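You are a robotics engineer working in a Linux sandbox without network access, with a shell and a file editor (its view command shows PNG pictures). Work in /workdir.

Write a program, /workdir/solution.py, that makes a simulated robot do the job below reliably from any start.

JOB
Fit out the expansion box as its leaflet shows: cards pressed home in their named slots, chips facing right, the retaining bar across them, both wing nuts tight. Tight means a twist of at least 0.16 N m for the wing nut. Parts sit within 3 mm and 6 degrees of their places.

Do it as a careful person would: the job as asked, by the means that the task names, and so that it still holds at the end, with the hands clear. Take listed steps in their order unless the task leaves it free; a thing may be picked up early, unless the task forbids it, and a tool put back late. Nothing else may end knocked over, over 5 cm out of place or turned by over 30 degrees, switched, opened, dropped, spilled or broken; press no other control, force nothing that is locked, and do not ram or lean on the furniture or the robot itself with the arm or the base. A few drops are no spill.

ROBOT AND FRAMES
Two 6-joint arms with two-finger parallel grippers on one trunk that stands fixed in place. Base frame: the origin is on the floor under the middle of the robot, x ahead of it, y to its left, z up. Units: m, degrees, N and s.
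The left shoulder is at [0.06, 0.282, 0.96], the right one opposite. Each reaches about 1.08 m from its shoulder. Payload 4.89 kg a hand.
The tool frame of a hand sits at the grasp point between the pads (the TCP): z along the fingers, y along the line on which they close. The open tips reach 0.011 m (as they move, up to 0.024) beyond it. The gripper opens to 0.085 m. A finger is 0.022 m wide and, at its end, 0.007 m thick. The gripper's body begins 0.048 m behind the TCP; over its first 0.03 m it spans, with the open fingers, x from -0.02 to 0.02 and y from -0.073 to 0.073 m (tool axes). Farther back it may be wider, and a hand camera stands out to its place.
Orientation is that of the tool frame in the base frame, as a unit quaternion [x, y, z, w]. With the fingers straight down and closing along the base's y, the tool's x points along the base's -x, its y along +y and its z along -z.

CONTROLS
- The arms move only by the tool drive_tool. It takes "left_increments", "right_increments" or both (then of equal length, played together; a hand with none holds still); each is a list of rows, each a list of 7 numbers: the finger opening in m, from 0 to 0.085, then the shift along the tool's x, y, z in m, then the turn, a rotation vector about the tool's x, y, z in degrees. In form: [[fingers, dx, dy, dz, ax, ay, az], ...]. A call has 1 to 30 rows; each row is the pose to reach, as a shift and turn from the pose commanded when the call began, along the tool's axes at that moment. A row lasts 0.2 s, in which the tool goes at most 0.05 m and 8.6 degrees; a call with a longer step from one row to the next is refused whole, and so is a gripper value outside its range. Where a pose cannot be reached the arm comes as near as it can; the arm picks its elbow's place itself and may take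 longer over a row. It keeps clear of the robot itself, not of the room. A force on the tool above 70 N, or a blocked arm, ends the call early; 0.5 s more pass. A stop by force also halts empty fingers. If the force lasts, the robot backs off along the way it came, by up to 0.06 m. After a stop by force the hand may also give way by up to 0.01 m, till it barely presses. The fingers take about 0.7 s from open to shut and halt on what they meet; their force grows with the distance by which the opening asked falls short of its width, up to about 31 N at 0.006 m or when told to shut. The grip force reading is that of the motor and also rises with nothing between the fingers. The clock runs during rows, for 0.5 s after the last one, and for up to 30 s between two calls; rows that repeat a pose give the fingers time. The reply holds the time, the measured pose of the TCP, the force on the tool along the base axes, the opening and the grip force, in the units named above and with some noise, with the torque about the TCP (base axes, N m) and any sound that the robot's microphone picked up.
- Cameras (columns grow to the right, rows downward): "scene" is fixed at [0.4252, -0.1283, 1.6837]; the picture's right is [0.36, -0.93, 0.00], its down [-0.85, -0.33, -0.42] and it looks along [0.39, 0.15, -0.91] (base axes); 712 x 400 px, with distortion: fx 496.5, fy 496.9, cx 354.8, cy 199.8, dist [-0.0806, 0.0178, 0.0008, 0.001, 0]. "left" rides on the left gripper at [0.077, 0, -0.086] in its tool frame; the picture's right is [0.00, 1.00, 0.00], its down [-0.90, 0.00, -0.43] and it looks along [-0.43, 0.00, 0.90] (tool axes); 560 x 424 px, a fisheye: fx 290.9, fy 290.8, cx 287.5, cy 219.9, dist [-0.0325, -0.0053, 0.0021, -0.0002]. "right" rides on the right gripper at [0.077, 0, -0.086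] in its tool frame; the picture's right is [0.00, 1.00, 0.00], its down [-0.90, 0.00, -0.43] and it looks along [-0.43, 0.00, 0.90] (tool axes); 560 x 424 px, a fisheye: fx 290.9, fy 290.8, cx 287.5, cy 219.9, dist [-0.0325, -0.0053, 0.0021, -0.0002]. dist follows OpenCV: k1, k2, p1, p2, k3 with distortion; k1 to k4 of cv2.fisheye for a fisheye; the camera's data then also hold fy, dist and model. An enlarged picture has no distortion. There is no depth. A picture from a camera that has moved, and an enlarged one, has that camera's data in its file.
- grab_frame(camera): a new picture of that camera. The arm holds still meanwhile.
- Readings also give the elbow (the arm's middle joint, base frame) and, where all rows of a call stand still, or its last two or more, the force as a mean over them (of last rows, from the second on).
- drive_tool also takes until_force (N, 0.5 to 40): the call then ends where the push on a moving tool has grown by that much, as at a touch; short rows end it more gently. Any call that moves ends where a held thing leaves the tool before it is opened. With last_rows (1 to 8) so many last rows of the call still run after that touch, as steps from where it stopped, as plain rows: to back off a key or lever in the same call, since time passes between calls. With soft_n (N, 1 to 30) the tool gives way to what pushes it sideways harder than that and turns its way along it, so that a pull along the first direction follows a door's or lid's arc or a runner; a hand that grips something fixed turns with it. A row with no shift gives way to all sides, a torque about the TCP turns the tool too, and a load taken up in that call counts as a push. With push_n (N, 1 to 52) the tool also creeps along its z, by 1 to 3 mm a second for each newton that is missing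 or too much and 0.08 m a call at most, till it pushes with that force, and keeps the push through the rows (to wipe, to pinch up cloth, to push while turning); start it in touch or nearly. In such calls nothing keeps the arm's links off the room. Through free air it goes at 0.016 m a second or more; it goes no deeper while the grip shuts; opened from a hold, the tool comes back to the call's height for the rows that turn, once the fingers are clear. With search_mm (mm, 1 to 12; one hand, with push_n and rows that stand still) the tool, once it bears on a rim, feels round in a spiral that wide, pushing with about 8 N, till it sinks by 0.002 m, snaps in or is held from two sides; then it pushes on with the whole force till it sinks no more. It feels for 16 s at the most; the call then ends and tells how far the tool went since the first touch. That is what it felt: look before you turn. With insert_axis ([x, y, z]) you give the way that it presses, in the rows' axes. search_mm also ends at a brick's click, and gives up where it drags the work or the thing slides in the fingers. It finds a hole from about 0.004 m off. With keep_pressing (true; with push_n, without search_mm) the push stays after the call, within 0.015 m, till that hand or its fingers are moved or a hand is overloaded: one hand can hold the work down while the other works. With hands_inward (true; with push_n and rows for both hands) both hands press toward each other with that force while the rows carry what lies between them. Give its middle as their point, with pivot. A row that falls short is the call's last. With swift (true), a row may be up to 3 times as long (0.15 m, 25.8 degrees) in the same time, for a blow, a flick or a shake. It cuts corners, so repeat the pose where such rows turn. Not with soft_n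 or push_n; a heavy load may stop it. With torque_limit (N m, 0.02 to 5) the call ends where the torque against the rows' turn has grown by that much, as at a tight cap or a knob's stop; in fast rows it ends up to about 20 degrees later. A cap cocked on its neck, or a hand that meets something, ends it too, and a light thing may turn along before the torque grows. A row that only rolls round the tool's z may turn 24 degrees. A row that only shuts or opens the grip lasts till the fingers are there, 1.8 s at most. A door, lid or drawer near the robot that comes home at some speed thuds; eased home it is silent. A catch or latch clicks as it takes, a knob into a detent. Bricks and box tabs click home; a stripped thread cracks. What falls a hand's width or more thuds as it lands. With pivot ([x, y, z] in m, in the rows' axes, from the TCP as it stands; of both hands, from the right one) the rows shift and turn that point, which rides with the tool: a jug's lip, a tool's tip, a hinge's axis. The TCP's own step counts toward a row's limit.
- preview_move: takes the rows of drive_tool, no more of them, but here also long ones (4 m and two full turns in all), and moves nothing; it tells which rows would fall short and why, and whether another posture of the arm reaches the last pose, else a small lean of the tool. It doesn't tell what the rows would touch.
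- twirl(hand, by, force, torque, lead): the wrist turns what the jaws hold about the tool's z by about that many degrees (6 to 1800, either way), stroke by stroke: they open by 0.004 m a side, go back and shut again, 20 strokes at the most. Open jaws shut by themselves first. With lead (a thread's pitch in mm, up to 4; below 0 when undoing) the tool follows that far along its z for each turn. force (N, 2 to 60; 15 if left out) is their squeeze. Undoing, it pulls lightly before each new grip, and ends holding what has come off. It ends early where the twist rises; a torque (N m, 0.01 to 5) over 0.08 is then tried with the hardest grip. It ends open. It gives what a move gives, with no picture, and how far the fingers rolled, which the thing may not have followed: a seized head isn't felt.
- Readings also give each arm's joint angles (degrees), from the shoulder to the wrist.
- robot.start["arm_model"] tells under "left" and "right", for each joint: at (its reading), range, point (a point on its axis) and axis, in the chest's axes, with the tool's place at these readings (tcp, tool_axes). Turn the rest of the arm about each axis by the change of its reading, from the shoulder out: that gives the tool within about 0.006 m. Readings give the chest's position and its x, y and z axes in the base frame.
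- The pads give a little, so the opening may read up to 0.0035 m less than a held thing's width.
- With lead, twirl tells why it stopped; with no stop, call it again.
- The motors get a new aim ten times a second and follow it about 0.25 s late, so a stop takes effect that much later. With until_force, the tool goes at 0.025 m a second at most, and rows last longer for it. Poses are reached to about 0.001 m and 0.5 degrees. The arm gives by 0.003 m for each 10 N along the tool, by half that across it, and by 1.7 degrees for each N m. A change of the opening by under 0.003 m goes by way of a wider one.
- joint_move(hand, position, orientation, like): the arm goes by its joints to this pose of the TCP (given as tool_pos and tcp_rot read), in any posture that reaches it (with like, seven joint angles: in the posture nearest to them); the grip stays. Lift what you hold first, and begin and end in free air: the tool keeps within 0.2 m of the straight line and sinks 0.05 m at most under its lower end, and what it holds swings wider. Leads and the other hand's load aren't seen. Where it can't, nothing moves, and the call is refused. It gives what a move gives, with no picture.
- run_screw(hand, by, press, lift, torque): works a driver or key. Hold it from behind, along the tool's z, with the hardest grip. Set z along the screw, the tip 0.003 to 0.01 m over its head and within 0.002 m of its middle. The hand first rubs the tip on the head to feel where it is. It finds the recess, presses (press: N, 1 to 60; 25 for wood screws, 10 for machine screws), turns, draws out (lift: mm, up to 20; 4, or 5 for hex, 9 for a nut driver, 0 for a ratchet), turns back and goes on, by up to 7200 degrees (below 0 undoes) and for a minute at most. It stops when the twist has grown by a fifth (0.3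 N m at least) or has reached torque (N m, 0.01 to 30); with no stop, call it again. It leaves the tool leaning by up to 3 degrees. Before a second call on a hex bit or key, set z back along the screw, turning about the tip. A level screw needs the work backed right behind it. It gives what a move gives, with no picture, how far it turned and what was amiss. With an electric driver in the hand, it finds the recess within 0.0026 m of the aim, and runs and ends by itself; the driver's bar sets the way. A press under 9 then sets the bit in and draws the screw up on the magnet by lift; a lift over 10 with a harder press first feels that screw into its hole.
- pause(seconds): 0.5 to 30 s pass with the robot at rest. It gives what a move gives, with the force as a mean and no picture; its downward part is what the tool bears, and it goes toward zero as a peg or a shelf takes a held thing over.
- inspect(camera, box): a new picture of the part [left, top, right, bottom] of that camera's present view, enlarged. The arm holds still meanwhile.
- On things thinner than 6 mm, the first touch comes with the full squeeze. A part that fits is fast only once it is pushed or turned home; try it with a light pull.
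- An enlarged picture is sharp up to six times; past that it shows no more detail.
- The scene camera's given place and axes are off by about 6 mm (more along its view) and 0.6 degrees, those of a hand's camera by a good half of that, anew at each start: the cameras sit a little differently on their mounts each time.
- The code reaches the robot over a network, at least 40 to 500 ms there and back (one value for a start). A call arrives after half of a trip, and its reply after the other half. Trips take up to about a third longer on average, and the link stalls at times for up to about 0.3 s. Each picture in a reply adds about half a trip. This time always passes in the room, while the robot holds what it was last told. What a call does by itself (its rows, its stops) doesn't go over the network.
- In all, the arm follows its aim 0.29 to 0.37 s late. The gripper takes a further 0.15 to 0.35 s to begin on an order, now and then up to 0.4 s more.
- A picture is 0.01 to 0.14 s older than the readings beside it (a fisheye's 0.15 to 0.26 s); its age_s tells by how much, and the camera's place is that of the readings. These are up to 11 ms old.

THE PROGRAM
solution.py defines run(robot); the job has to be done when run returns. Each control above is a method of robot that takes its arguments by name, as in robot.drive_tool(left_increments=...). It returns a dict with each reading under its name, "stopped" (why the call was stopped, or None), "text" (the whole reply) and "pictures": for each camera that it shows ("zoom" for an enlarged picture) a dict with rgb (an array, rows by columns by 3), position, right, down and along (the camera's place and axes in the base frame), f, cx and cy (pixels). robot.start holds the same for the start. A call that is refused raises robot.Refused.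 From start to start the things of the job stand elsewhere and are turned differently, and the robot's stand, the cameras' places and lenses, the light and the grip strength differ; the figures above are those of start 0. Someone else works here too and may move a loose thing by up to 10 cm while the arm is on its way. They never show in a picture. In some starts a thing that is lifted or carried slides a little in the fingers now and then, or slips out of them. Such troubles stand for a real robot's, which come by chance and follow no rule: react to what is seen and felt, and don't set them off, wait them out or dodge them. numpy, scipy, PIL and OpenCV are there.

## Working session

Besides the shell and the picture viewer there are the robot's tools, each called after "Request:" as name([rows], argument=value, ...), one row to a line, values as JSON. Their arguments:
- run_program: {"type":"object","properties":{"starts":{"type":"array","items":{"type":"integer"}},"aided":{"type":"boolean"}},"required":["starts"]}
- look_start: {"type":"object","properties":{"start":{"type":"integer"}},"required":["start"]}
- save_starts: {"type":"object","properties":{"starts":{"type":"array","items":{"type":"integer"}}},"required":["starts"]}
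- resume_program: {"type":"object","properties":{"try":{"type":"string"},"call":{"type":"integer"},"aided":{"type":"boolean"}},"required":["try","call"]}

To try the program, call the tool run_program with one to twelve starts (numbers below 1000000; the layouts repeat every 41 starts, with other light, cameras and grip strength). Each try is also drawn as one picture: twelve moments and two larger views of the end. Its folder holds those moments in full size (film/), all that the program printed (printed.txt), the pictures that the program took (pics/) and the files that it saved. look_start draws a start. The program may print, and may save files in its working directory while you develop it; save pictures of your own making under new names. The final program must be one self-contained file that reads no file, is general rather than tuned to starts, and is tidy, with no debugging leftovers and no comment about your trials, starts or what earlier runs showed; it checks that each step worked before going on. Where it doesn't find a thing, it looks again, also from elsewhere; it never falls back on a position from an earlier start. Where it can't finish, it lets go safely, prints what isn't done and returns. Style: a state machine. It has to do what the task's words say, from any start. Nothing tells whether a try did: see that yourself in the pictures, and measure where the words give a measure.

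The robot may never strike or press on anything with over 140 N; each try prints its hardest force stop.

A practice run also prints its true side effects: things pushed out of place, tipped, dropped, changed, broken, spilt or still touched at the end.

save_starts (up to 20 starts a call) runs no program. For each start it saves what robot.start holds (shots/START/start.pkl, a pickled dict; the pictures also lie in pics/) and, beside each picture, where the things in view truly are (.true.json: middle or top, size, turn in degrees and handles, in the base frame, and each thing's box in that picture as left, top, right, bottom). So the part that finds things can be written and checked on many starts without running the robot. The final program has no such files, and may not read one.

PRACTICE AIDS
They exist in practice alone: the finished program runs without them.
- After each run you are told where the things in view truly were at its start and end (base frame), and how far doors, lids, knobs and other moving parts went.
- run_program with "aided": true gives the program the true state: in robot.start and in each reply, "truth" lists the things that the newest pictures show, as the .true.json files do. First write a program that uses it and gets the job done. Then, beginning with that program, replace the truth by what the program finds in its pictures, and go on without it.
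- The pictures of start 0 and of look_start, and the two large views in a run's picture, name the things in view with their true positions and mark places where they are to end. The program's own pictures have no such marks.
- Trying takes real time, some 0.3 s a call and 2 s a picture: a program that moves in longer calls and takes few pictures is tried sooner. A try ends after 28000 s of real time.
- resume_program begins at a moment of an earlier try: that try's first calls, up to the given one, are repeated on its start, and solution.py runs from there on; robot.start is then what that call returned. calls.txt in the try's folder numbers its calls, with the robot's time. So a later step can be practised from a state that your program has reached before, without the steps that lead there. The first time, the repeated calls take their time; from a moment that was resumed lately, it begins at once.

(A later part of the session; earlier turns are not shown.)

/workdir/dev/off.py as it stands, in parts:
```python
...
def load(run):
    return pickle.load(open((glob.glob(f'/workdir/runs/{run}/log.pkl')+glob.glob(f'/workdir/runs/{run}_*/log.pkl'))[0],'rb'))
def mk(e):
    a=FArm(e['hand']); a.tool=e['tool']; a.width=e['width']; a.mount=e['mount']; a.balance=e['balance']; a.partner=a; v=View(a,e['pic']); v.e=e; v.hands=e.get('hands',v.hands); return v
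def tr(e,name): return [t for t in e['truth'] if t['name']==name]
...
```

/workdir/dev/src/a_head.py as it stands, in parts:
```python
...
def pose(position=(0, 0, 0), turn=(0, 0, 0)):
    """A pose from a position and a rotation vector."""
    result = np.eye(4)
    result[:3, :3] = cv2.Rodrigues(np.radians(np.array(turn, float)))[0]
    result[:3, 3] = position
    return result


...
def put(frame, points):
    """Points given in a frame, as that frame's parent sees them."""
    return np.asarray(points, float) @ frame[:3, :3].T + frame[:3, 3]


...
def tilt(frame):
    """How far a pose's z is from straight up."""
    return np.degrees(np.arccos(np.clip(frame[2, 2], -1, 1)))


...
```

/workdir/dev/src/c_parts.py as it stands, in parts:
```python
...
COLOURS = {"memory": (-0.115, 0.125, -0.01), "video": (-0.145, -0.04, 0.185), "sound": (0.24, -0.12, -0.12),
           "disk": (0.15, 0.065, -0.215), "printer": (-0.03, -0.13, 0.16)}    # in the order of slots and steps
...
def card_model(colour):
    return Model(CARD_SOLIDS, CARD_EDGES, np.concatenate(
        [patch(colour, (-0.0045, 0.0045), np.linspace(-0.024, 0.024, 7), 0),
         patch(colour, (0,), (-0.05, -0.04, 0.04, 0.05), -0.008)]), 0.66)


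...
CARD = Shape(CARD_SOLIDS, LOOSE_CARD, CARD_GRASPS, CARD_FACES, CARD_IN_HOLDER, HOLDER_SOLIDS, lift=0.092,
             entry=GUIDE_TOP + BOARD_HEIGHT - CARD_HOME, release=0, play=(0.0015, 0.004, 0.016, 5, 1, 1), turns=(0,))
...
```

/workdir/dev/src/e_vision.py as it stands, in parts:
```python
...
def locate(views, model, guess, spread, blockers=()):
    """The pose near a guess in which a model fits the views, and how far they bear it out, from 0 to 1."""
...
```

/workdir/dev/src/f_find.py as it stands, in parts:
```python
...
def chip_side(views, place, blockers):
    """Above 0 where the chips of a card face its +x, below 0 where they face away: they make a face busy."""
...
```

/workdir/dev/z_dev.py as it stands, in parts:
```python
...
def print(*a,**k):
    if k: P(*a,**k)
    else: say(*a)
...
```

View /tmp/m230.png

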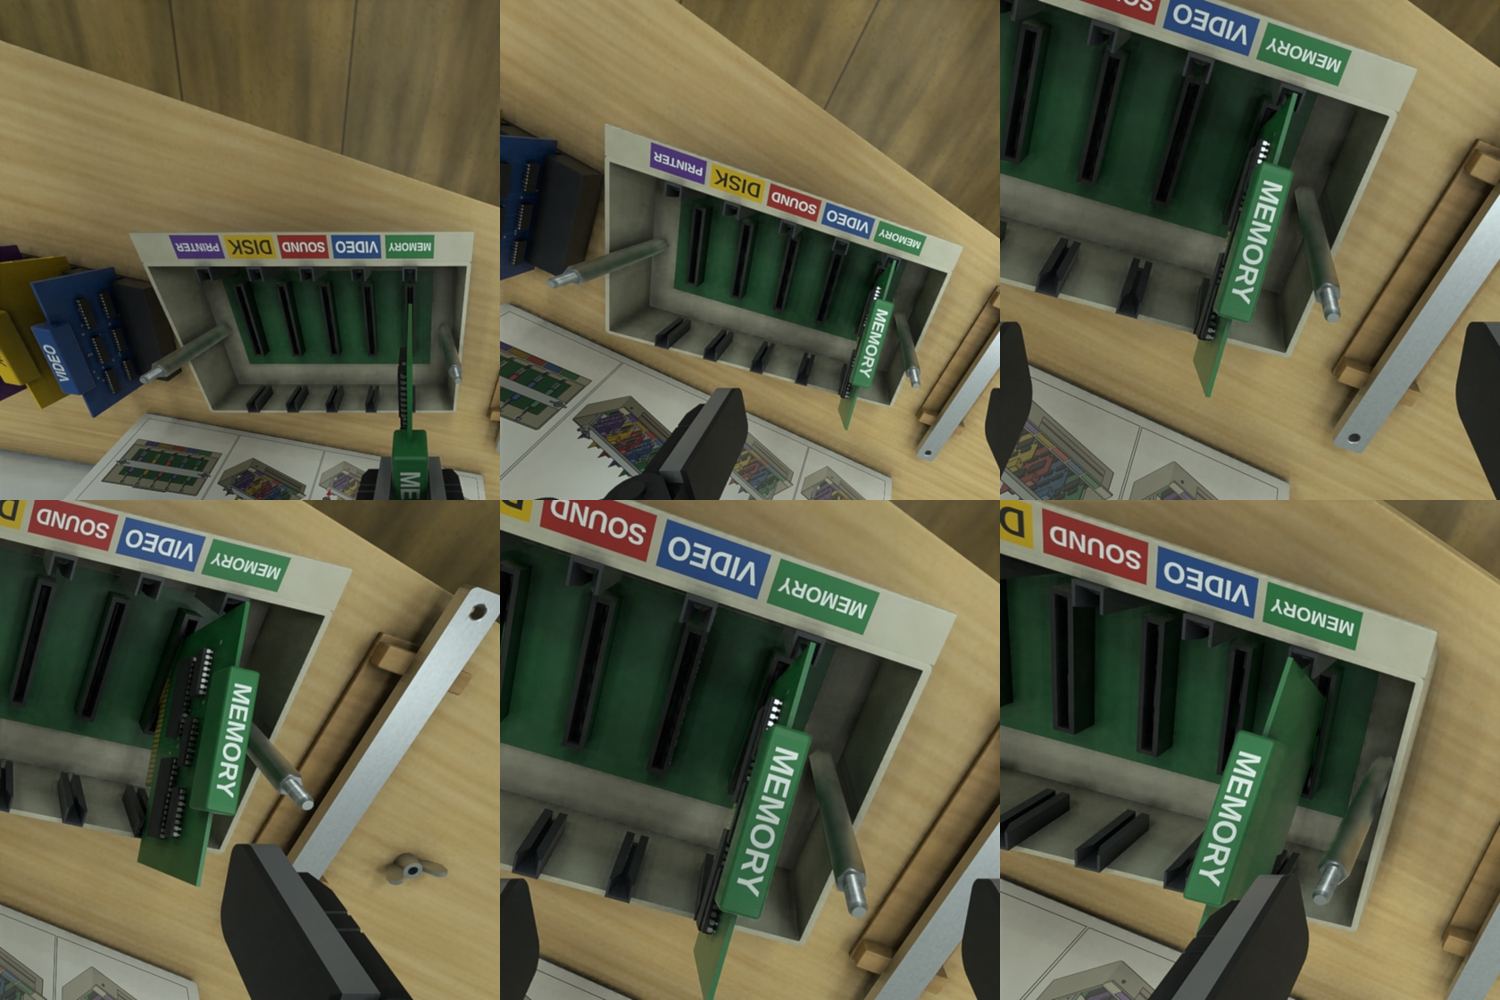

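```bash
cd /workdir; cat dev/src/e_vision.py; cat dev/off.py; cat dev/build.sh
```

```text
# ------------------------------------------------------------------------------------- pictures

def fisheye_radius(lens, angle):
    return angle * (1 + sum(k * angle ** (2 * i + 2) for i, k in enumerate(lens["dist"])))


def project(lens, points):
    """Pixel places of points given in a camera's frame."""
    if lens.get("model") == "fisheye":
        radius = np.maximum(np.hypot(points[..., :1], points[..., 1:2]), 1e-9)
        flat = points[..., :2] * fisheye_radius(lens, np.arctan2(radius, points[..., 2:])) / radius
    else:
        flat = points[..., :2] / np.maximum(points[..., 2:], 1e-6)
    return flat * np.float32([lens["f"], lens.get("fy", lens["f"])]) + np.float32([lens["cx"], lens["cy"]]) - 0.5


def likeness(tints, colour, palest=0.7):
    """From 0 to 1: how well tints match a colour, which may be somewhat paler or deeper."""
    colour = np.float32(colour)
    depth = np.clip((tints * colour).sum(-1) / (colour * colour).sum(-1), palest, 1.4)
    return np.exp(-((tints - depth[..., None] * colour) ** 2).sum(-1) / 0.05 ** 2)


class View:
    """A picture from a hand's camera, with the pose of that hand."""

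    def __init__(self, arm, picture, cast=1):
        self.arm, self.lens = arm, picture
        self.image = cv2.GaussianBlur(picture["rgb"].astype(np.float32) * arm.balance * cast, (0, 0), 0.7)
        self.size = np.array(self.image.shape[1::-1])
        axes = np.array([picture["right"], picture["down"], picture["along"]]).T
        self.tool = pose(arm.tool[:3, 3])
        self.tool[:3, :3] = Rotation.from_matrix(axes @ CAMERA_MOUNT[:3, :3].T).as_matrix()
        self.hands = [(owner.tool, hand_solids(owner.width)) for owner in (arm, arm.partner)]

    @property
    def camera(self):
        return self.tool @ self.arm.mount

    @property
    def eye(self):
        return self.camera[:3, 3]

    @cached_property
    def tints(self):
        return (self.image + 3) / (self.image + 3).sum(2, keepdims=True) - np.float32(1 / 3)

    @cached_property
    def faintest(self):
        """The least rise in level from pixel to pixel that stands out of the grain."""
        return max(1.2, 2.2 * np.median(norm(np.diff(self.image, axis=0), axis=2)))

    @cached_property
    def edge_gaps(self):
        """For each of eight directions, how far every pixel is from an edge that runs that way."""
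        smooth = cv2.GaussianBlur(self.image, (0, 0), 0.8)
        dx, dy = (cv2.Sobel(smooth, cv2.CV_32F, *order) for order in ((1, 0), (0, 1)))
        edges = cv2.Canny(dx.astype(np.int16), dy.astype(np.int16), 5 * self.faintest, 9 * self.faintest,
                          L2gradient=True) > 0
        runs = np.arctan2((2 * dx * dy).sum(2), (dx * dx - dy * dy).sum(2)) * 4 / np.pi + 4
        return np.stack([cv2.distanceTransform(np.uint8(~(edges & ((runs - k + 0.9) % 8 < 1.8))), cv2.DIST_L2, 3)
                         for k in range(8)])

    def pixels(self, points):
        return project(self.lens, put(inv(self.camera), points))

    def rays(self, pixels):
        """Directions in which pixels look."""
        lens = self.lens
        flat = (pixels + 0.5 - (lens["cx"], lens["cy"])) / (lens["f"], lens.get("fy", lens["f"]))
        radius = np.maximum(norm(flat, axis=1, keepdims=True), 1e-9)
        angle = np.arctan(radius)
        if lens.get("model") == "fisheye":
            angles = np.linspace(0, 1.5, 200)
            angle = np.interp(radius, fisheye_radius(lens, angles), angles)
        return np.c_[flat / radius * np.sin(angle), np.cos(angle)] @ self.camera[:3, :3].T

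    def at_height(self, pixels, height):
        rays = self.rays(pixels)
        return self.eye + rays * (height - self.eye[2]) / np.minimum(rays[:, 2:], -1e-3)

    def colours(self, pixels):
        """The picture at an array of pixel places with two leading axes."""
        return cv2.remap(self.image, pixels.astype(np.float32), None, cv2.INTER_LINEAR,
                         borderMode=cv2.BORDER_REPLICATE)

    def index(self, pixels):
        """Rows and columns of the nearest pixels."""
        return tuple(np.clip(pixels[..., k] + 0.5, 0, self.size[k] - 1).astype(np.int32) for k in (1, 0))

    def inside(self, pixels):
        return ((pixels > 3) & (pixels < self.size - 4)).all(-1)

    def shows(self, points, blockers=()):
        seen = self.inside(self.pixels(points))
        for frame, solids in [*self.hands, *blockers]:
            local = inv(frame)
            seen &= ~hidden(put(local, self.eye), put(local, points), solids)
        return seen

    def match(self, points, colours, blockers):
        """For those of the points that are in sight, how well they show their colours."""
        return likeness(self.tints[self.index(self.pixels(points))], colours, 0.5)[self.shows(points, blockers)]


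# --------------------------------------------------------------------------------- fitting models

def misfit(view, edges, spots, places, tolerance):
    """For each of many poses, from 0 to 1: how far the picture is from showing the edges and colours."""
    local = (inv(view.camera) @ places).astype(np.float32)
    turns, shifts = local[:, :3, :3].transpose(0, 2, 1), local[:, None, :3, 3]
    costs = []
    if len(edges):
        edges = edges[::len(edges) // 110 + 1].astype(np.float32)
        points = edges[:, 0] @ turns + shifts
        pixels = project(view.lens, points)
        run = project(view.lens, points + 0.001 * edges[:, 1] @ turns) - pixels
        ways = np.round(np.arctan2(run[..., 1], run[..., 0]) * 8 / np.pi).astype(np.int32) % 8
        eyes = -(turns @ local[:, :3, 3:])[..., 0]
        facing = np.maximum(*(eyes @ edges[:, k].T - (edges[:, 0] * edges[:, k]).sum(1) for k in (2, 3))) > 0
        limit = np.maximum(tolerance * view.lens["f"] / norm(shifts, axis=2), 2)
        gaps = np.minimum(view.edge_gaps[(ways, *view.index(pixels))] / limit, 1)
        costs.append((np.where(view.inside(pixels), gaps, 0.7) * facing).sum(1) / np.maximum(facing.sum(1), 1))
    if len(spots):
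        pixels = project(view.lens, spots[:, 0].astype(np.float32) @ turns + shifts)
        match = likeness(view.tints[view.index(pixels)], spots[:, 1], 0.5)
        costs.append(1 - (match * view.inside(pixels)).mean(1))
    return np.mean(costs, axis=0) if costs else np.ones(len(places))


def scatter(places, spread, count, generator):
    """So many poses near the given ones. A spread is three shifts and three turns, in the pose's frame."""
    offsets = generator.uniform(-1, 1, (count, 6)) * spread
    steps = np.tile(np.eye(4), (count, 1, 1))
    steps[:, :3, :3] = Rotation.from_rotvec(offsets[:, 3:], degrees=True).as_matrix()
    steps[:, :3, 3] = offsets[:, :3]
    return places[np.arange(count) % len(places)] @ steps


def sliding(place, shift, turn):
    """The spread of a thing that may have slid and turned on what it lies on."""
    upward = place[2, :3] ** 2
    return (*(0.0005 + shift * (1 - upward)), *(0.4 + turn * upward))


def narrow_down(sights, places, spread, tolerance, rounds=3):
    """Keeps the poses that fit best and tries new ones ever closer to them. A sight is a view with
    the edges and spots to look for in it. Returns the poses, best first, and their misfits."""
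    generator = np.random.default_rng(0)
    for step in range(rounds + 1):
        costs = np.mean([misfit(*sight, places, tolerance) for sight in sights], axis=0)
        best = np.argsort(costs)[:30]
        if step == rounds:
            return places[best], costs[best]
        places = np.concatenate([places[best], scatter(places[best], spread, 1200, generator)])
        spread, tolerance = np.multiply(spread, 0.5), max(0.6 * tolerance, 0.001)


def visible(view, model, place, blockers):
    """The model's edge samples that a view should show."""
    edges = model.edges
    sight = put(inv(place), view.eye) - edges[:, 0]
    sight /= norm(sight, axis=1, keepdims=True)
    facing = (edges[:, 2:] * sight[:, None]).sum(2).max(1) > 0.02
    across = np.abs((edges[:, 1] * sight).sum(1)) < 0.997
    return edges[facing & across & view.shows(put(place, edges[:, 0]), [(place, model.solids), *blockers])]


def find_edges(view, edges, place, reach):
    """Looks across each edge sample for the edge in the picture. Returns a function that gives, for
    any pose, how far the samples that found one are from it, in metres."""
    points = put(place, edges[:, 0])
    pixels = view.pixels(points)
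    run = view.pixels(put(place, edges[:, 0] + 1e-4 * edges[:, 1])) - pixels
    run /= norm(run, axis=1, keepdims=True)
    across = run[:, ::-1] * (1, -1)
    scale = np.median(norm(points - view.eye, axis=1)) / view.lens["f"]
    reach = max(reach / scale, 1.5)
    steps = np.arange(-int(2 * reach) - 4, int(2 * reach) + 5) / 2
    lines = pixels[:, None] + steps[:, None] * across[:, None]
    profiles = np.mean([view.colours(lines + k * run[:, None]) for k in (-2, -1, 0, 1, 2)], axis=0)
    rise = norm(profiles[:, 4:] - profiles[:, :-4], axis=2) / 2
    before, here, after, steps = rise[:, :-2], rise[:, 1:-1], rise[:, 2:], steps[3:-3]
    peaks = (here >= before) & (here > after) & (here > view.faintest)
    choice = (peaks * np.sqrt(here) * np.exp(-(steps / reach) ** 2)).argmax(1)
    rows = np.flatnonzero(peaks.any(1))
    before, here, after = (a[rows, choice[rows]] for a in (before, here, after))
    offsets = steps[choice[rows]] + 0.25 * (before - after) / (before - 2 * here + after)
    found = (pixels[rows] * across[rows]).sum(1) + offsets
    return lambda at: ((view.pixels(put(at, edges[rows, 0])) * across[rows]).sum(1) - found) * scale


def adjust(errors, start, spread, width):
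    """Least squares for offsets that are expected within a spread; errors over the width count little."""
    spread = np.asarray(spread, float)
    shares = np.divide(start, spread, out=np.zeros(len(spread)), where=spread > 0)
    for _ in range(4):
        now = errors(shares * spread)
        slopes = np.array([errors((shares + 1e-3 * unit) * spread) - now for unit in np.eye(len(spread))]) / 1e-3
        weighted = slopes / (1 + (now / width) ** 2) * 8 / max(len(now), 1) / 0.0002 ** 2
        shares -= np.linalg.solve(weighted @ slopes.T + np.eye(len(spread)), weighted @ now + shares)
    return shares * spread


def locate(views, model, guess, spread, blockers=()):
    """The pose near a guess in which a model fits the views, and how far they bear it out, from 0 to 1."""
    def sights(place):
        found = [(view, visible(view, model, place, blockers),
                  model.spots[view.shows(put(place, model.spots[:, 0]), blockers)]) for view in views]
        return [sight for sight in found if len(sight[1]) > 10]

    def moved(offsets):
        return guess @ pose(offsets[:3], offsets[3:])

    def searched(start, scope, tolerance):
        places = scatter(start[None], scope, 2500, np.random.default_rng(0))
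        return narrow_down(sights(start), places, np.multiply(scope, 0.25), tolerance)[0][0] if sights(start) else start

    def refined(start):
        offsets = np.r_[(inv(guess) @ start)[:3, 3], turn_of(inv(guess) @ start)]
        for reach in (0.0014, 0.0009, 0.0007):
            seen = sights(moved(offsets))
            if not seen:
                return guess, 0.0
            gauges = [find_edges(view, edges, moved(offsets), reach) for view, edges, _ in seen]
            offsets = adjust(lambda trial: np.concatenate([gauge(moved(trial)) for gauge in gauges]),
                             offsets, spread, reach / 3)
        place = moved(offsets)
        hits = sum((np.abs(gauge(place)) < 0.0005).sum() for gauge in gauges)
        borne_out = hits / sum(len(edges) for _, edges, _ in seen)
        spots = put(place, model.spots[:, 0])
        match = np.concatenate([view.match(spots, model.spots[:, 1], blockers) for view in views])
        return place, borne_out * (min(match.mean() / 0.4, 1) if len(match) else 1)

    fits = [refined(guess), refined(searched(guess, spread, max(max(spread[:3]) / 3, 0.0015)))]
    if fits[1][1] < 0.95 and max(spread[:3]) > 0.004:
        fits.append(refined(searched(fits[1][0], np.minimum(spread, (0.004, 0.004, 0.004, 2, 2, 2)), 0.001)))
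    return max(fits, key=lambda fit: fit[1])


def bar_ends(views, model, place, blockers):
    """How far the views bear out a bar's ends and holes; its long edges alone fit along any straight line."""
    shares, short = [], model.edges[np.abs(model.edges[:, 1, 0]) < 0.99]
    for side in (1, -1):
        end = replace(model, edges=short[side * short[:, 0, 0] > 0])
        seen = [(view, visible(view, end, place, blockers)) for view in views]
        misses = [find_edges(view, edges, place, 0.0007)(place) for view, edges in seen if len(edges)]
        shares.append((sum((np.abs(miss) < 0.0005).sum() for miss in misses) + 0.5)
                      / (sum(len(edges) for _, edges in seen) + 2))
    return np.mean(shares)


def calibrate_camera(views, guess, blockers):
    """Finds how a hand's camera really sits, from views of the box. Returns the box's pose."""
    arm = views[0].arm
    fits = [(view, *locate([view], BOX, guess, (0.012, 0.012, 0.012, 1, 1, 3), blockers)) for view in views]
    fits = [(view, place) for view, place, share in fits if share > BOX.trust]
    if len(fits) < 4:
        raise Trouble(f"the {arm.name} camera does not see the box well enough")

    def errors(offsets):
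        arm.mount = CAMERA_MOUNT @ pose(offsets[6:9], offsets[9:])
        return np.concatenate([gauge(guess @ level(offsets[:3], offsets[5])) for gauge in gauges])

    offsets, spread = np.zeros(12), (0.05, 0.05, 0.05, 0, 0, 10, 0.02, 0.02, 0.02, 3, 3, 3)
    for width in (0.01, 0.0004, 0.0002):
        gauges = [find_edges(view, visible(view, BOX, place, blockers), place, 0.0008) for view, place in fits]
        offsets = adjust(errors, offsets, spread, width)
        left, box = np.median(np.abs(errors(offsets))), guess @ level(offsets[:3], offsets[5])
        fits = [(view, box) for view, _ in fits]
    if left > 0.0004:
        raise Trouble(f"the views of the {arm.name} camera do not agree")
    return box
"offline harness: load the sources, make Views out of logs"
import glob,os,pickle,types,time,sys
SRC=sorted(os.path.basename(p) for p in glob.glob('/workdir/dev/src/[a-p]_*.py'))
for n in SRC: exec(compile(open('/workdir/dev/src/'+n).read(),n,'exec'))
from PIL import Image, ImageDraw
from geo import stack
np.set_printoptions(precision=4,suppress=True,linewidth=170)
class FArm:
    def __init__(s,name): s.name=name
def load(run):
    return pickle.load(open((glob.glob(f'/workdir/runs/{run}/log.pkl')+glob.glob(f'/workdir/runs/{run}_*/log.pkl'))[0],'rb'))
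def mk(e):
    a=FArm(e['hand']); a.tool=e['tool']; a.width=e['width']; a.mount=e['mount']; a.balance=e['balance']; a.partner=a; v=View(a,e['pic']); v.e=e; v.hands=e.get('hands',v.hands); return v
def tr(e,name): return [t for t in e['truth'] if t['name']==name]
def tbox(L,e=None):
    for x in ([e] if e else [])+L:
        t=tr(x,'expansion box')
        if t: return level((*t[0]['centre'][:2],.74),t[0]['yaw'])@pose((0,.0085,0))
def tpose(t,shape):
    c=np.array(t['centre'],float); return level(c+UP*{CARD:.043,BAR:.004,NUT:-.0083}[shape],t['yaw'])
def draw(v,pts=(),scale=1,label='',col='magenta',im=None):
    if im is None:
        im=Image.fromarray(np.clip(v.image,0,255).astype(np.uint8)); im=im.resize((int(im.width*scale),int(im.height*scale)),Image.LANCZOS)
    d=ImageDraw.Draw(im)
    if len(pts):
        for u in (v.pixels(pts)+.5)*scale: d.rectangle([u[0]-.6,u[1]-.6,u[0]+.4,u[1]+.4],fill=col)
    d.text((3,3),label,fill='cyan'); return im
def sheet(ims,cols=3,name='a'):
    w=max(i.width for i in ims); h=max(i.height for i in ims); S=Image.new('RGB',(w*min(cols,len(ims)),h*((len(ims)+cols-1)//cols)))
    for k,i in enumerate(ims): S.paste(i,(k%cols*w,k//cols*h))
    S.save(f'/workdir/view/{name}.png')
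def model_of(name,loose=False):
    if loose: return LOOSE_BAR if 'bar' in name else LOOSE_NUT if 'nut' in name else LOOSE_CARD
    return BOX if 'box' in name else BAR_MODEL if 'bar' in name else NUT_MODEL if 'nut' in name else card_model(COLOURS[name.split()[0]])
def fakejob(L,n):
    "a Job with the state of view n, roughly"
    import lay
    j=Job(types.SimpleNamespace(start=lay.start(0),Refused=Trouble)); e=L[n]; j.box=e['box']; j.backdrop=e['backdrop']; return j
#!/bin/bash
# build.sh            -> the final file;  build.sh dev ['extra line'] -> with the logging tail
cd /workdir/dev/src
if [ -n "$1" ]; then cat [a-p]_*.py ../z_dev.py > /workdir/solution.py; echo "$2" >> /workdir/solution.py; else cat [a-p]_*.py > /workdir/solution.py; fi
python3 -m py_compile /workdir/solution.py && wc -l /workdir/solution.py
```

```bash
cd /workdir; cat dev/z_dev.py; cat dev/x_slot.py; cat dev/snd.sh; cat dev/t46.py
```

```text
# ================= dev: logging only
import pickle, traceback, time, sys, zlib
np.set_printoptions(precision=1, suppress=True, linewidth=200, floatmode='fixed')
CUR=[None]; LOG=[]; FITS=[]; TR={'now':[]}; CLOCK=[0,0]; JOB=[None]; VERBOSE=False; STOP=None; SKIP=()
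DEV=open('dev.txt','w')
def say(*a): print(f'{CLOCK[0]:.0f}s c{CLOCK[1]}',*a,file=DEV,flush=True)
P=print
def print(*a,**k):
    if k: P(*a,**k)
    else: say(*a)
HAZ=[None]; RATE=0
class Spy:
    def __init__(s,r): s.r=r; s.start=r.start; s.Refused=r.Refused; s.take(r.start)
    def take(s,rep):
        CLOCK[0]=rep.get('time_s',CLOCK[0])
        if rep.get('truth') is not None: TR['now']=rep['truth']
        if rep.get('stopped') and 'as much as was asked' not in rep['stopped'] and 'amount asked' not in rep['stopped']: say('stopped:',rep['stopped'])
        for l in rep['text'].splitlines():
            if 'short by' in l or 'out of reach' in l: say(l,rep['left_joint angles'],rep['right_joint angles'])
            if l.startswith('heard'):
                j=JOB[0]; n=j.arm.name; st=[c for c in [f.name for f in traceback.extract_stack()] if hasattr(Job,c) and c not in('run','take')]
                say('SOUND',l[7:],'|',j.part and j.part.name,'/'.join(st),rep.get(n+'_contact_force'),rep.get(n+'_moment'))
    def __getattr__(s,n):
        def f(**k):
            if HAZ[0] and n=='drive_tool':
                arm,rng,rate=HAZ[0]; rows=k.get(arm.name+'_increments',[]); prev=[0]*7
                for i,r in enumerate(rows):
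                    if norm(np.subtract(r,prev)[1:4])>.004 and rng.uniform()<rate:
                        rows=[list(q) for q in rows[:i+2]]; rows[-1][0]=arm.width+.008; rows[i][0]=arm.width+.008; HAZ[0]=None
                        CLOCK[1]+=1; rep=s.r.drive_tool(**{arm.name+'_increments':rows}); s.take(rep); arm.note(rep); arm.aim=arm.tool; arm.still=False; arm.opening=rows[-1][0]
                        P_=arm.tool@arm.held; arm.load.go_missing(P_); arm.load.dropped=getattr(arm.load,'dropped',0)+1; arm.load=None; JOB[0].tries=0
                        raise Trouble(f'DROPPED at {put(inv(JOB[0].box),P_[:3,3])*1000}')
                    prev=r
            CLOCK[1]+=1; rep=getattr(s.r,n)(**k); s.take(rep); return rep
        return f
def chain():
    return [f.name for f in traceback.extract_stack() if f.name not in('<module>','run','_vinit','chain','_locate','<listcomp>','<genexpr>')][-6:]
_vi=View.__init__
def _vinit(self,arm,picture,cast=None):
    if cast is not None: return _vi(self,arm,picture,cast)
    _vi(self,arm,picture); j=JOB[0]; self.n=len(LOG); self.truth=TR['now']
    LOG.append(dict(tag=chain(),part=j and j.part and j.part.name,hand=arm.name,pic=dict(picture),tool=arm.tool,width=arm.width,truth=TR['now'],clock=list(CLOCK),
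        held=arm.held if arm.load else None,hands=self.hands,mount=arm.mount,balance=arm.balance,box=j and j.box,backdrop=j and j.backdrop))
View.__init__=_vinit
def who(model):
    if model is BOX: return 'expansion box',None
    for p in JOB[0].parts:
        if p.model is model: return ('wing nut' if p.shape is NUT else p.name),p.shape
    p=CUR[0]
    if p.shape.loose is model or model is BAR_ON_EDGE: return ('wing nut' if p.shape is NUT else p.name),p.shape
    return '?',None
def versus(name,shape,place,truth):
    ts=[t for t in truth if t['name']==name]
    if not ts: return ''
    c=put(place,{None:(0,-.0085,.06),CARD:(0,0,-.043),BAR:(0,0,-.004),NUT:(0,0,.0083)}[shape])
    t=min(ts,key=lambda t:norm(c-t['centre'])); dy=(heading(place[:3,0])-t['yaw']+90)%180-90
    return f"err {(c-t['centre'])*1000} yaw {dy:.1f} tilt {np.degrees(np.arccos(np.clip(place[2,2],-1,1))):.1f}/{t['tilt']}", norm(c-t['centre'])>.002 or abs(dy)>(4 if shape is NUT else 1.6) and t['tilt']<10
_loc=locate
def _locate(views,model,guess,spread,blockers=()):
    place,share=_loc(views,model,guess,spread,blockers); name,shape=who(model); ch=chain()
    FITS.append(dict(views=[v.n for v in views],name=name,guess=guess,spread=spread,blockers=blockers,place=place,share=share,tag=ch,tools=[v.tool for v in views],mount=views[0].arm.mount))
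    FITS[-1]['loose']=bool(shape and model is shape.loose)
    if 'calibrate_camera' in ch or 'rated' in ch or ch[-1]=='measure_offered': return place,share
    v=versus(name,shape,place,views[-1].truth); d=inv(guess)@place
    if VERBOSE or share<model.trust+.04*(len(views)==1) or v and v[1] and 'side_views' not in ch or norm(d[:3,3])>.004 and 'measure_held' in ch:
        say(f'fit{len(FITS)-1} v{views[-1].n}','/'.join(ch[-3:]),views[0].arm.name,name,f'share {share:.2f}','moved',d[:3,3]*1000,turn_of(d),v and v[0])
    return place,share
locate=_locate
_ll=locate_loose
def locate_loose(clues,shape,point,blockers,table):
    t0=time.time(); share,place=_ll(clues,shape,point,blockers,table); name=who(shape.loose)[0]; v=versus(name,shape,place,clues[-1].view.truth)
    FITS.append(dict(FITS[-1],place=place,share=share,guess=pose(point)))
    say(f'LOOSE fit{len(FITS)-1} v{clues[0].view.n}-{clues[-1].view.n}',name,f'share {share:.2f} at',point*1000,v and v[0],f'{time.time()-t0:.0f}s')
    return share,place
def desc(g): return f'{"firm" if g.firm else "makeshift"} w{g.width*1000:.0f} at {put(g.tool,UP*tip_depth(g.width))*1000} lean {180-tilt(g.tool):.0f} cost {g.cost:.2f}'
NOTURN=False; DROP=None; NDROP=1
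class DJob(Job):
    def run_nut_down(self):
        return self.next_part if NOTURN else Job.run_nut_down(self)
    def choose_press(self,part):
        arm,tool=Job.choose_press(self,part); say('PRESS',part.name.split()[0],f'{180-tilt(tool):.0f}/{put(inv(self.box)@tool,UP*.024)[1]*1000:.0f}'); return arm,tool
    def follow_bar(self,arm,seat):
        ok=Job.follow_bar(self,arm,seat)
        if not ok: say('NO GLIDE',self.part.name)
        return ok
    def choose_shove(self,part):
        t0=time.time(); r=Job.choose_shove(self,part)
        if r is None: say('NO SHOVE'); self.tries+=7*GALLERY
        else: say('shove plan','DRAG' if r[0].pressed else 'push',r[1].name,'from',put(r[2],UP*.024)*1000,f'lean {180-tilt(r[2]):.0f} by',r[0].shift*1000,f'{time.time()-t0:.0f}s')
        return r
    def choose_grasp(self,part,place,*a):
        CUR[0]=part; t0=time.time(); r=Job.choose_grasp(self,part,place,*a)
        if place is not part.pose: return r
        if r[1] is None: say('NO GRASP',part.name,part.pose.round(5).tolist()); return r
        _,arm,g=r
        if not g.firm or part.misses or tilt(part.pose)>4 or tilt(g.tool)<155 or time.time()-t0>8: say('grasp',part.name,arm.name,desc(g),f'world lean {180-tilt(part.pose@g.tool):.0f} {time.time()-t0:.0f}s')
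        return r
    def choose_meeting(self,giver):
        t0=time.time(); place,g=Job.choose_meeting(self,giver); say('meeting',place[:3,3]*1000,f'tilt {tilt(place):.0f}',desc(g),f'gap {hand_gap(giver.hold(),g)*1000:.0f} {time.time()-t0:.0f}s'); return place,g
    def choose_spot(self,arm):
        t0=time.time(); P_=Job.choose_spot(self,arm); say('spot',P_[:3,3]*1000,f'tilt {tilt(P_):.0f} lean {180-tilt(P_@inv(arm.held)):.0f} {time.time()-t0:.0f}s'); return P_
    def take(self,arm,grasp,place):
        ok=Job.take(self,arm,grasp,place)
        if not ok or not grasp.firm: say('take',ok,f'width {arm.width*1000:.1f}/{grasp.width*1000:.1f}',arm.force)
        return ok
    def carry(self):
        arm,part=self.arm,self.part
        if RATE and DROP(part) and getattr(part,'dropped',0)<NDROP and arm.grasp.firm and self.best_seat(arm,part,arm.hold(),self.obstacles())[1] is not None:
            HAZ[0]=(arm,np.random.default_rng(int(abs(self.box[0,3]*1e6)+len(LOG))),RATE)
            try: return Job.carry(self)
            finally: HAZ[0]=None
        if not RATE and DROP and DROP(part) and getattr(part,'dropped',0)<NDROP and (NDROP==1 or arm.grasp.firm):
            part.dropped=getattr(part,'dropped',0)+1; self.tries=0; rng=np.random.default_rng(int(abs(self.box[0,3]*1e6)+len(LOG)))
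            seat=self.best_seat(arm,part,arm.hold(),self.obstacles())[1]; seat=self.box@part.seat if seat is None else seat
            goal=self.raised(arm,seat@inv(arm.held),arm.width,arm.cargo()); rows=[]
            old=arm.drive; arm.drive=lambda tools,**k: rows.extend(tools)
            self.travel(arm,goal); del arm.drive
            k=int(rng.uniform(0,1)*len(rows)); arm.drive(rows[:k+1]); arm.opening=arm.width+.006; arm.drive([arm.aim]); part.go_missing(arm.tool@arm.held); arm.load=None
            raise Trouble('DROPPED on purpose')
        return Job.carry(self)
    def search(self,part):
        CUR[0]=part; place=Job.search(self,part)
        if place is None: say('NOT FOUND',part.name,[t for t in TR['now'] if t['name'] in part.name][:1]); self.tries+=4*GALLERY
        return place
    def give_up(self):
        if not GALLERY or self.part is None or any(a.load for a in self.arms): return Job.give_up(self)
        say('SKIPPED',self.part.name); self.part.done=True; self.part.lost=None; self.tries=0; self.part=next((p for p in self.parts if not p.done),None)
        return self.find_part if self.part else self.finish
GALLERY=False; CAP=2200
def run(robot):
    job=DJob(Spy(robot)); JOB[0]=job; state=job.find_box; t0=time.time(); n=0
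    for p in job.parts:
        if p.name in SKIP: p.done=True
    job.part=next(p for p in job.parts if not p.done)
    try:
        while state:
            if VERBOSE or state.__name__ not in('find_part','pick','carry','press_card','lower_bar','check_seat','check_others','push_home','next_part','start_nut','try_thread','run_nut_down','recover','take_stock'): say(state.__name__,job.part and job.part.name,job.arm.name)
            CUR[0]=job.part
            if STOP and STOP(job,state) or CLOCK[0]>CAP: break
            try: state=state()
            except Trouble as t: say('TROUBLE',state.__name__,t); n+=1; state=job.recover
    except Exception as e: traceback.print_exc(file=DEV); DEV.flush(); P('CRASH',repr(e))
    finally:
        P(n,'troubles; left:',[p.name for p in job.parts if not p.done],'fast',job.fast,CLOCK,len(LOG),'views',f'{time.time()-t0:.0f}s real')
        pickle.dump((LOG,FITS),open('log.pkl','wb'))
NOTURN=True; CAP=1500
SKIP=['left wing nut','right wing nut','retaining bar']
def _press(self):
    arm,p=self.arm,self.part
    if not getattr(p,'dropped',0):
        p.dropped=1; k=self.parts.index(p); h=(0.0,0.08,0.03,-0.02,0.06)[(k+int(abs(self.box[0,3])*1e4))%5]
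        arm.shift(UP*h,step=.01); arm.come_to_rest(); arm.heard=''; arm.grip(arm.width+.008); arm.wait(); p.go_missing(arm.tool@arm.held); arm.load=None
        raise Trouble(f'DROPPED over slot from {h} [{arm.heard.replace("heard","h")}]')
    say('PRESS',p.name,f'left {self.height_left()*1000:.1f}'); r=Job.press_card(self); say('pressed',f'[{arm.heard.replace("heard","h")}]'); return r
_press.__name__='press_card'; DJob.press_card=_press
#!/bin/bash
# sounds of a batch, one line a start: snd.sh 051
for d in /workdir/runs/$1_*; do echo "$(basename $d): $(grep "SOUND\|TROUBLE\|PRESS" $d/dev.txt | sed -E 's/^[0-9]+s c[0-9]+ //; s/SOUND //; s/ \[.*//; s/ None.*//; s/ \| / /; s/ card press_card$//; s/ [a-z ]* push_home.*/!/; s/ [a-z ]* press_on/!/; s/wing //; s/retaining //' | tr '\n' ';')"; done
from off import *
import sys
out=[]
for run in sys.argv[1:]:
    L,F=load(run); parts=parts_in_order(); names=[p.name for p in parts]
    for n,e in enumerate(L):
        if 'check_seat' in e['tag'] and 'measure_box' in e['tag'] and e['part'] in ('printer card','retaining bar','sound card'):
            k=names.index(e['part']); v=mk(e); box=e['box']; row=[]
            for j in range(min(k,5)):
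                bl=[(box,BOX_SOLIDS)]+[(box@p.seat,p.shape.solids) for i,p in enumerate(parts[:k+1]) if i!=j]
                g=box@parts[j].seat; place,share=locate([v],parts[j].model,g,(0.002,0.002,0.004,2,2,1),bl)
                pts=corners(CARD_SOLIDS[:2]); row.append(f'{share:.2f}/{norm(put(place,pts)-put(g,pts),axis=1).max()*1000:.1f}')
            print(run[4:],n,e['part'][:7],*row,flush=True)
```

```bash
cd /workdir/dev; cat > t47.py <<'E'
from off import *
L,F=load('055_start230'); m=card_model(COLOURS['memory'])
for k in (27,62,99):
    f=F[k]; views=[mk(L[n]) for n in f['views']]; box=L[f['views'][0]]['box']
    t=tr(L[f['views'][-1]],'memory card')[0]
    print(k,f['views'],f['spread'])
    for ang in range(-60,61,15):
        t0=time.time()
        g=f['guess']@pose(CARD.middle,(ang,0,0))@pose(-CARD.middle)
        place,share=locate(views,m,g,f['spread'],f['blockers'])
        print(ang,f'{share:.2f}',(put(place,CARD.middle)-t['centre'])*1000,f'tilt {tilt(place):.1f}',put(inv(box)@place,CARD.middle)*1000,f'chip {chip_side(views,place,f["blockers"]):.2f} {time.time()-t0:.1f}s')
E
python3 t47.py; grep -n "def chip_side" -A22 src/f_find.py
```

```text
27 [41, 42] (0.002, 0.008166666666666671, 0.023500000000000014, 10.750000000000005, 3.5800000000000014, 1)
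-60 0.48 [-24.0378  -5.7283   3.7442] tilt 65.6 [-72.2368 -18.6741  79.2832] chip 1.59 0.9s
-45 0.45 [-19.7433  -2.6417  -9.3336] tilt 35.5 [-74.1381 -13.7391  66.2055] chip 1.49 0.6s
-30 0.49 [-18.2164  -4.5226 -10.8374] tilt 25.1 [-71.9325 -12.737   64.7016] chip 1.47 0.7s
-15 0.46 [-15.2618  -2.5675 -15.3455] tilt 18.0 [-73.0777  -9.3842  60.1935] chip 1.54 0.6s
0 0.50 [ -3.4587   2.078  -17.3105] tilt 11.9 [-74.5902   3.2097  58.2285] chip 1.59 0.6s
15 0.95 [-0.6314 -0.5197 -1.1008] tilt 29.5 [-71.3625   5.2889  74.4383] chip 2.00 0.6s
30 0.95 [-0.6276 -0.5218 -1.0947] tilt 29.5 [-71.3595   5.292   74.4444] chip 2.01 0.6s
45 0.96 [-0.6078 -0.5125 -1.124 ] tilt 29.6 [-71.3635   5.3135  74.4151] chip 2.00 0.7s
60 0.40 [-1.7582  2.5267 -8.5122] tilt 59.8 [-74.5947   4.9683  67.0268] chip 1.71 0.7s
62 [61, 62] (0.002, 0.008166666666666671, 0.023500000000000014, 10.750000000000005, 3.5800000000000014, 1)
-60 0.48 [-27.472   -8.6453   6.2288] tilt 69.9 [-70.2877 -23.0939  81.8082] chip 0.22 0.9s
-45 0.31 [-12.9742  -2.3815  -1.0546] tilt 34.4 [-72.6967  -7.4856  74.5247] chip 2.41 0.7s
-30 0.29 [-17.8494  -2.9878  -9.5404] tilt 21.9 [-73.3382 -12.3564  66.0389] chip 2.18 0.7s
-15 0.31 [-21.308   -4.7308  -6.6137] tilt 23.7 [-72.5229 -16.1425  68.9656] chip 2.40 0.7s
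0 0.39 [-14.9691  -3.3865 -17.2594] tilt 3.5 [-72.2267  -9.6694  58.32  ] chip 2.76 0.6s
15 0.85 [-0.737  -0.805  -1.1407] tilt 29.0 [-71.1392   4.754   74.4386] chip 4.66 0.6s
30 0.85 [-0.7323 -0.8053 -1.1472] tilt 29.1 [-71.1377   4.7585  74.4321] chip 4.66 0.6s
45 0.87 [-0.6766 -0.8292 -1.346 ] tilt 29.5 [-71.1006   4.8063  74.2333] chip 4.63 0.7s
60 0.39 [-6.3285 -1.8633 -7.6075] tilt 50.2 [-71.5238  -0.9238  67.9718] chip 4.10 0.6s
99 [83, 84] (0.002, 0.008166666666666671, 0.023500000000000014, 10.750000000000005, 3.5800000000000014, 1)
-60 0.41 [-29.3028  -8.2071   9.4335] tilt 71.1 [-71.0805 -24.8015  85.0297] chip 0.42 0.8s
-45 0.31 [-19.6291  -3.3939  -8.0188] tilt 38.2 [-73.2999 -14.2269  67.5775] chip 1.66 0.6s
-30 0.32 [-17.9312  -2.8888  -9.7771] tilt 22.5 [-73.3608 -12.4566  65.8192] chip 1.97 0.6s
-15 0.31 [-17.7057  -3.5971  -9.3792] tilt 22.3 [-72.6186 -12.4168  66.2171] chip 2.49 0.6s
0 0.34 [-15.3877  -2.4154 -13.1982] tilt 5.0 [-73.1779  -9.8759  62.3981] chip 2.52 0.6s
15 0.86 [-0.7836 -0.7484 -0.8486] tilt 29.0 [-71.11     4.6769  74.7477] chip 4.62 0.6s
30 0.87 [-0.7822 -0.7577 -0.8555] tilt 29.1 [-71.1006   4.676   74.7407] chip 4.63 0.6s
45 0.87 [-0.7602 -0.7552 -0.9916] tilt 29.6 [-71.0975   4.6979  74.6047] chip 4.62 0.6s
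60 0.40 [-6.1083 -1.8195 -7.9933] tilt 50.4 [-71.4155  -0.7459  67.6029] chip 3.87 0.6s
141:def chip_side(views, place, blockers):
142-    """Above 0 where the chips of a card face its +x, below 0 where they face away: they make a face busy."""
143-    votes = 0.0
144-    for view in views:
145-        eye = put(inv(place), view.eye) + 0.04 * UP
146-        face = put(place, [(np.sign(eye[0]) * 0.001, y, z) for y in np.linspace(-0.042, 0.042, 40)
147-                           for z in np.linspace(-0.06, -0.022, 20)])
148-        pixels, seen = view.pixels(face), view.shows(face, [(place, CARD_SOLIDS), *blockers])
149-        levels = np.where(seen, np.log(view.colours(pixels[None])[0].sum(1) + 10), np.nan).reshape(40, 20)
150-        steps = np.abs(np.r_[np.diff(levels, axis=0).ravel(), np.diff(levels, axis=1).ravel()])
151-        if abs(eye[0]) > 0.18 * norm(eye) and np.isfinite(steps).sum() > 300:
152-            edgy = max((view.edge_gaps.min(0)[view.index(pixels[seen])] < 1.5).mean(), 0.1)
153-            votes += np.sign(eye[0]) * (np.log(np.nanpercentile(steps, 75) / 0.11) + np.log(edgy / 0.23))
154-    return votes
```

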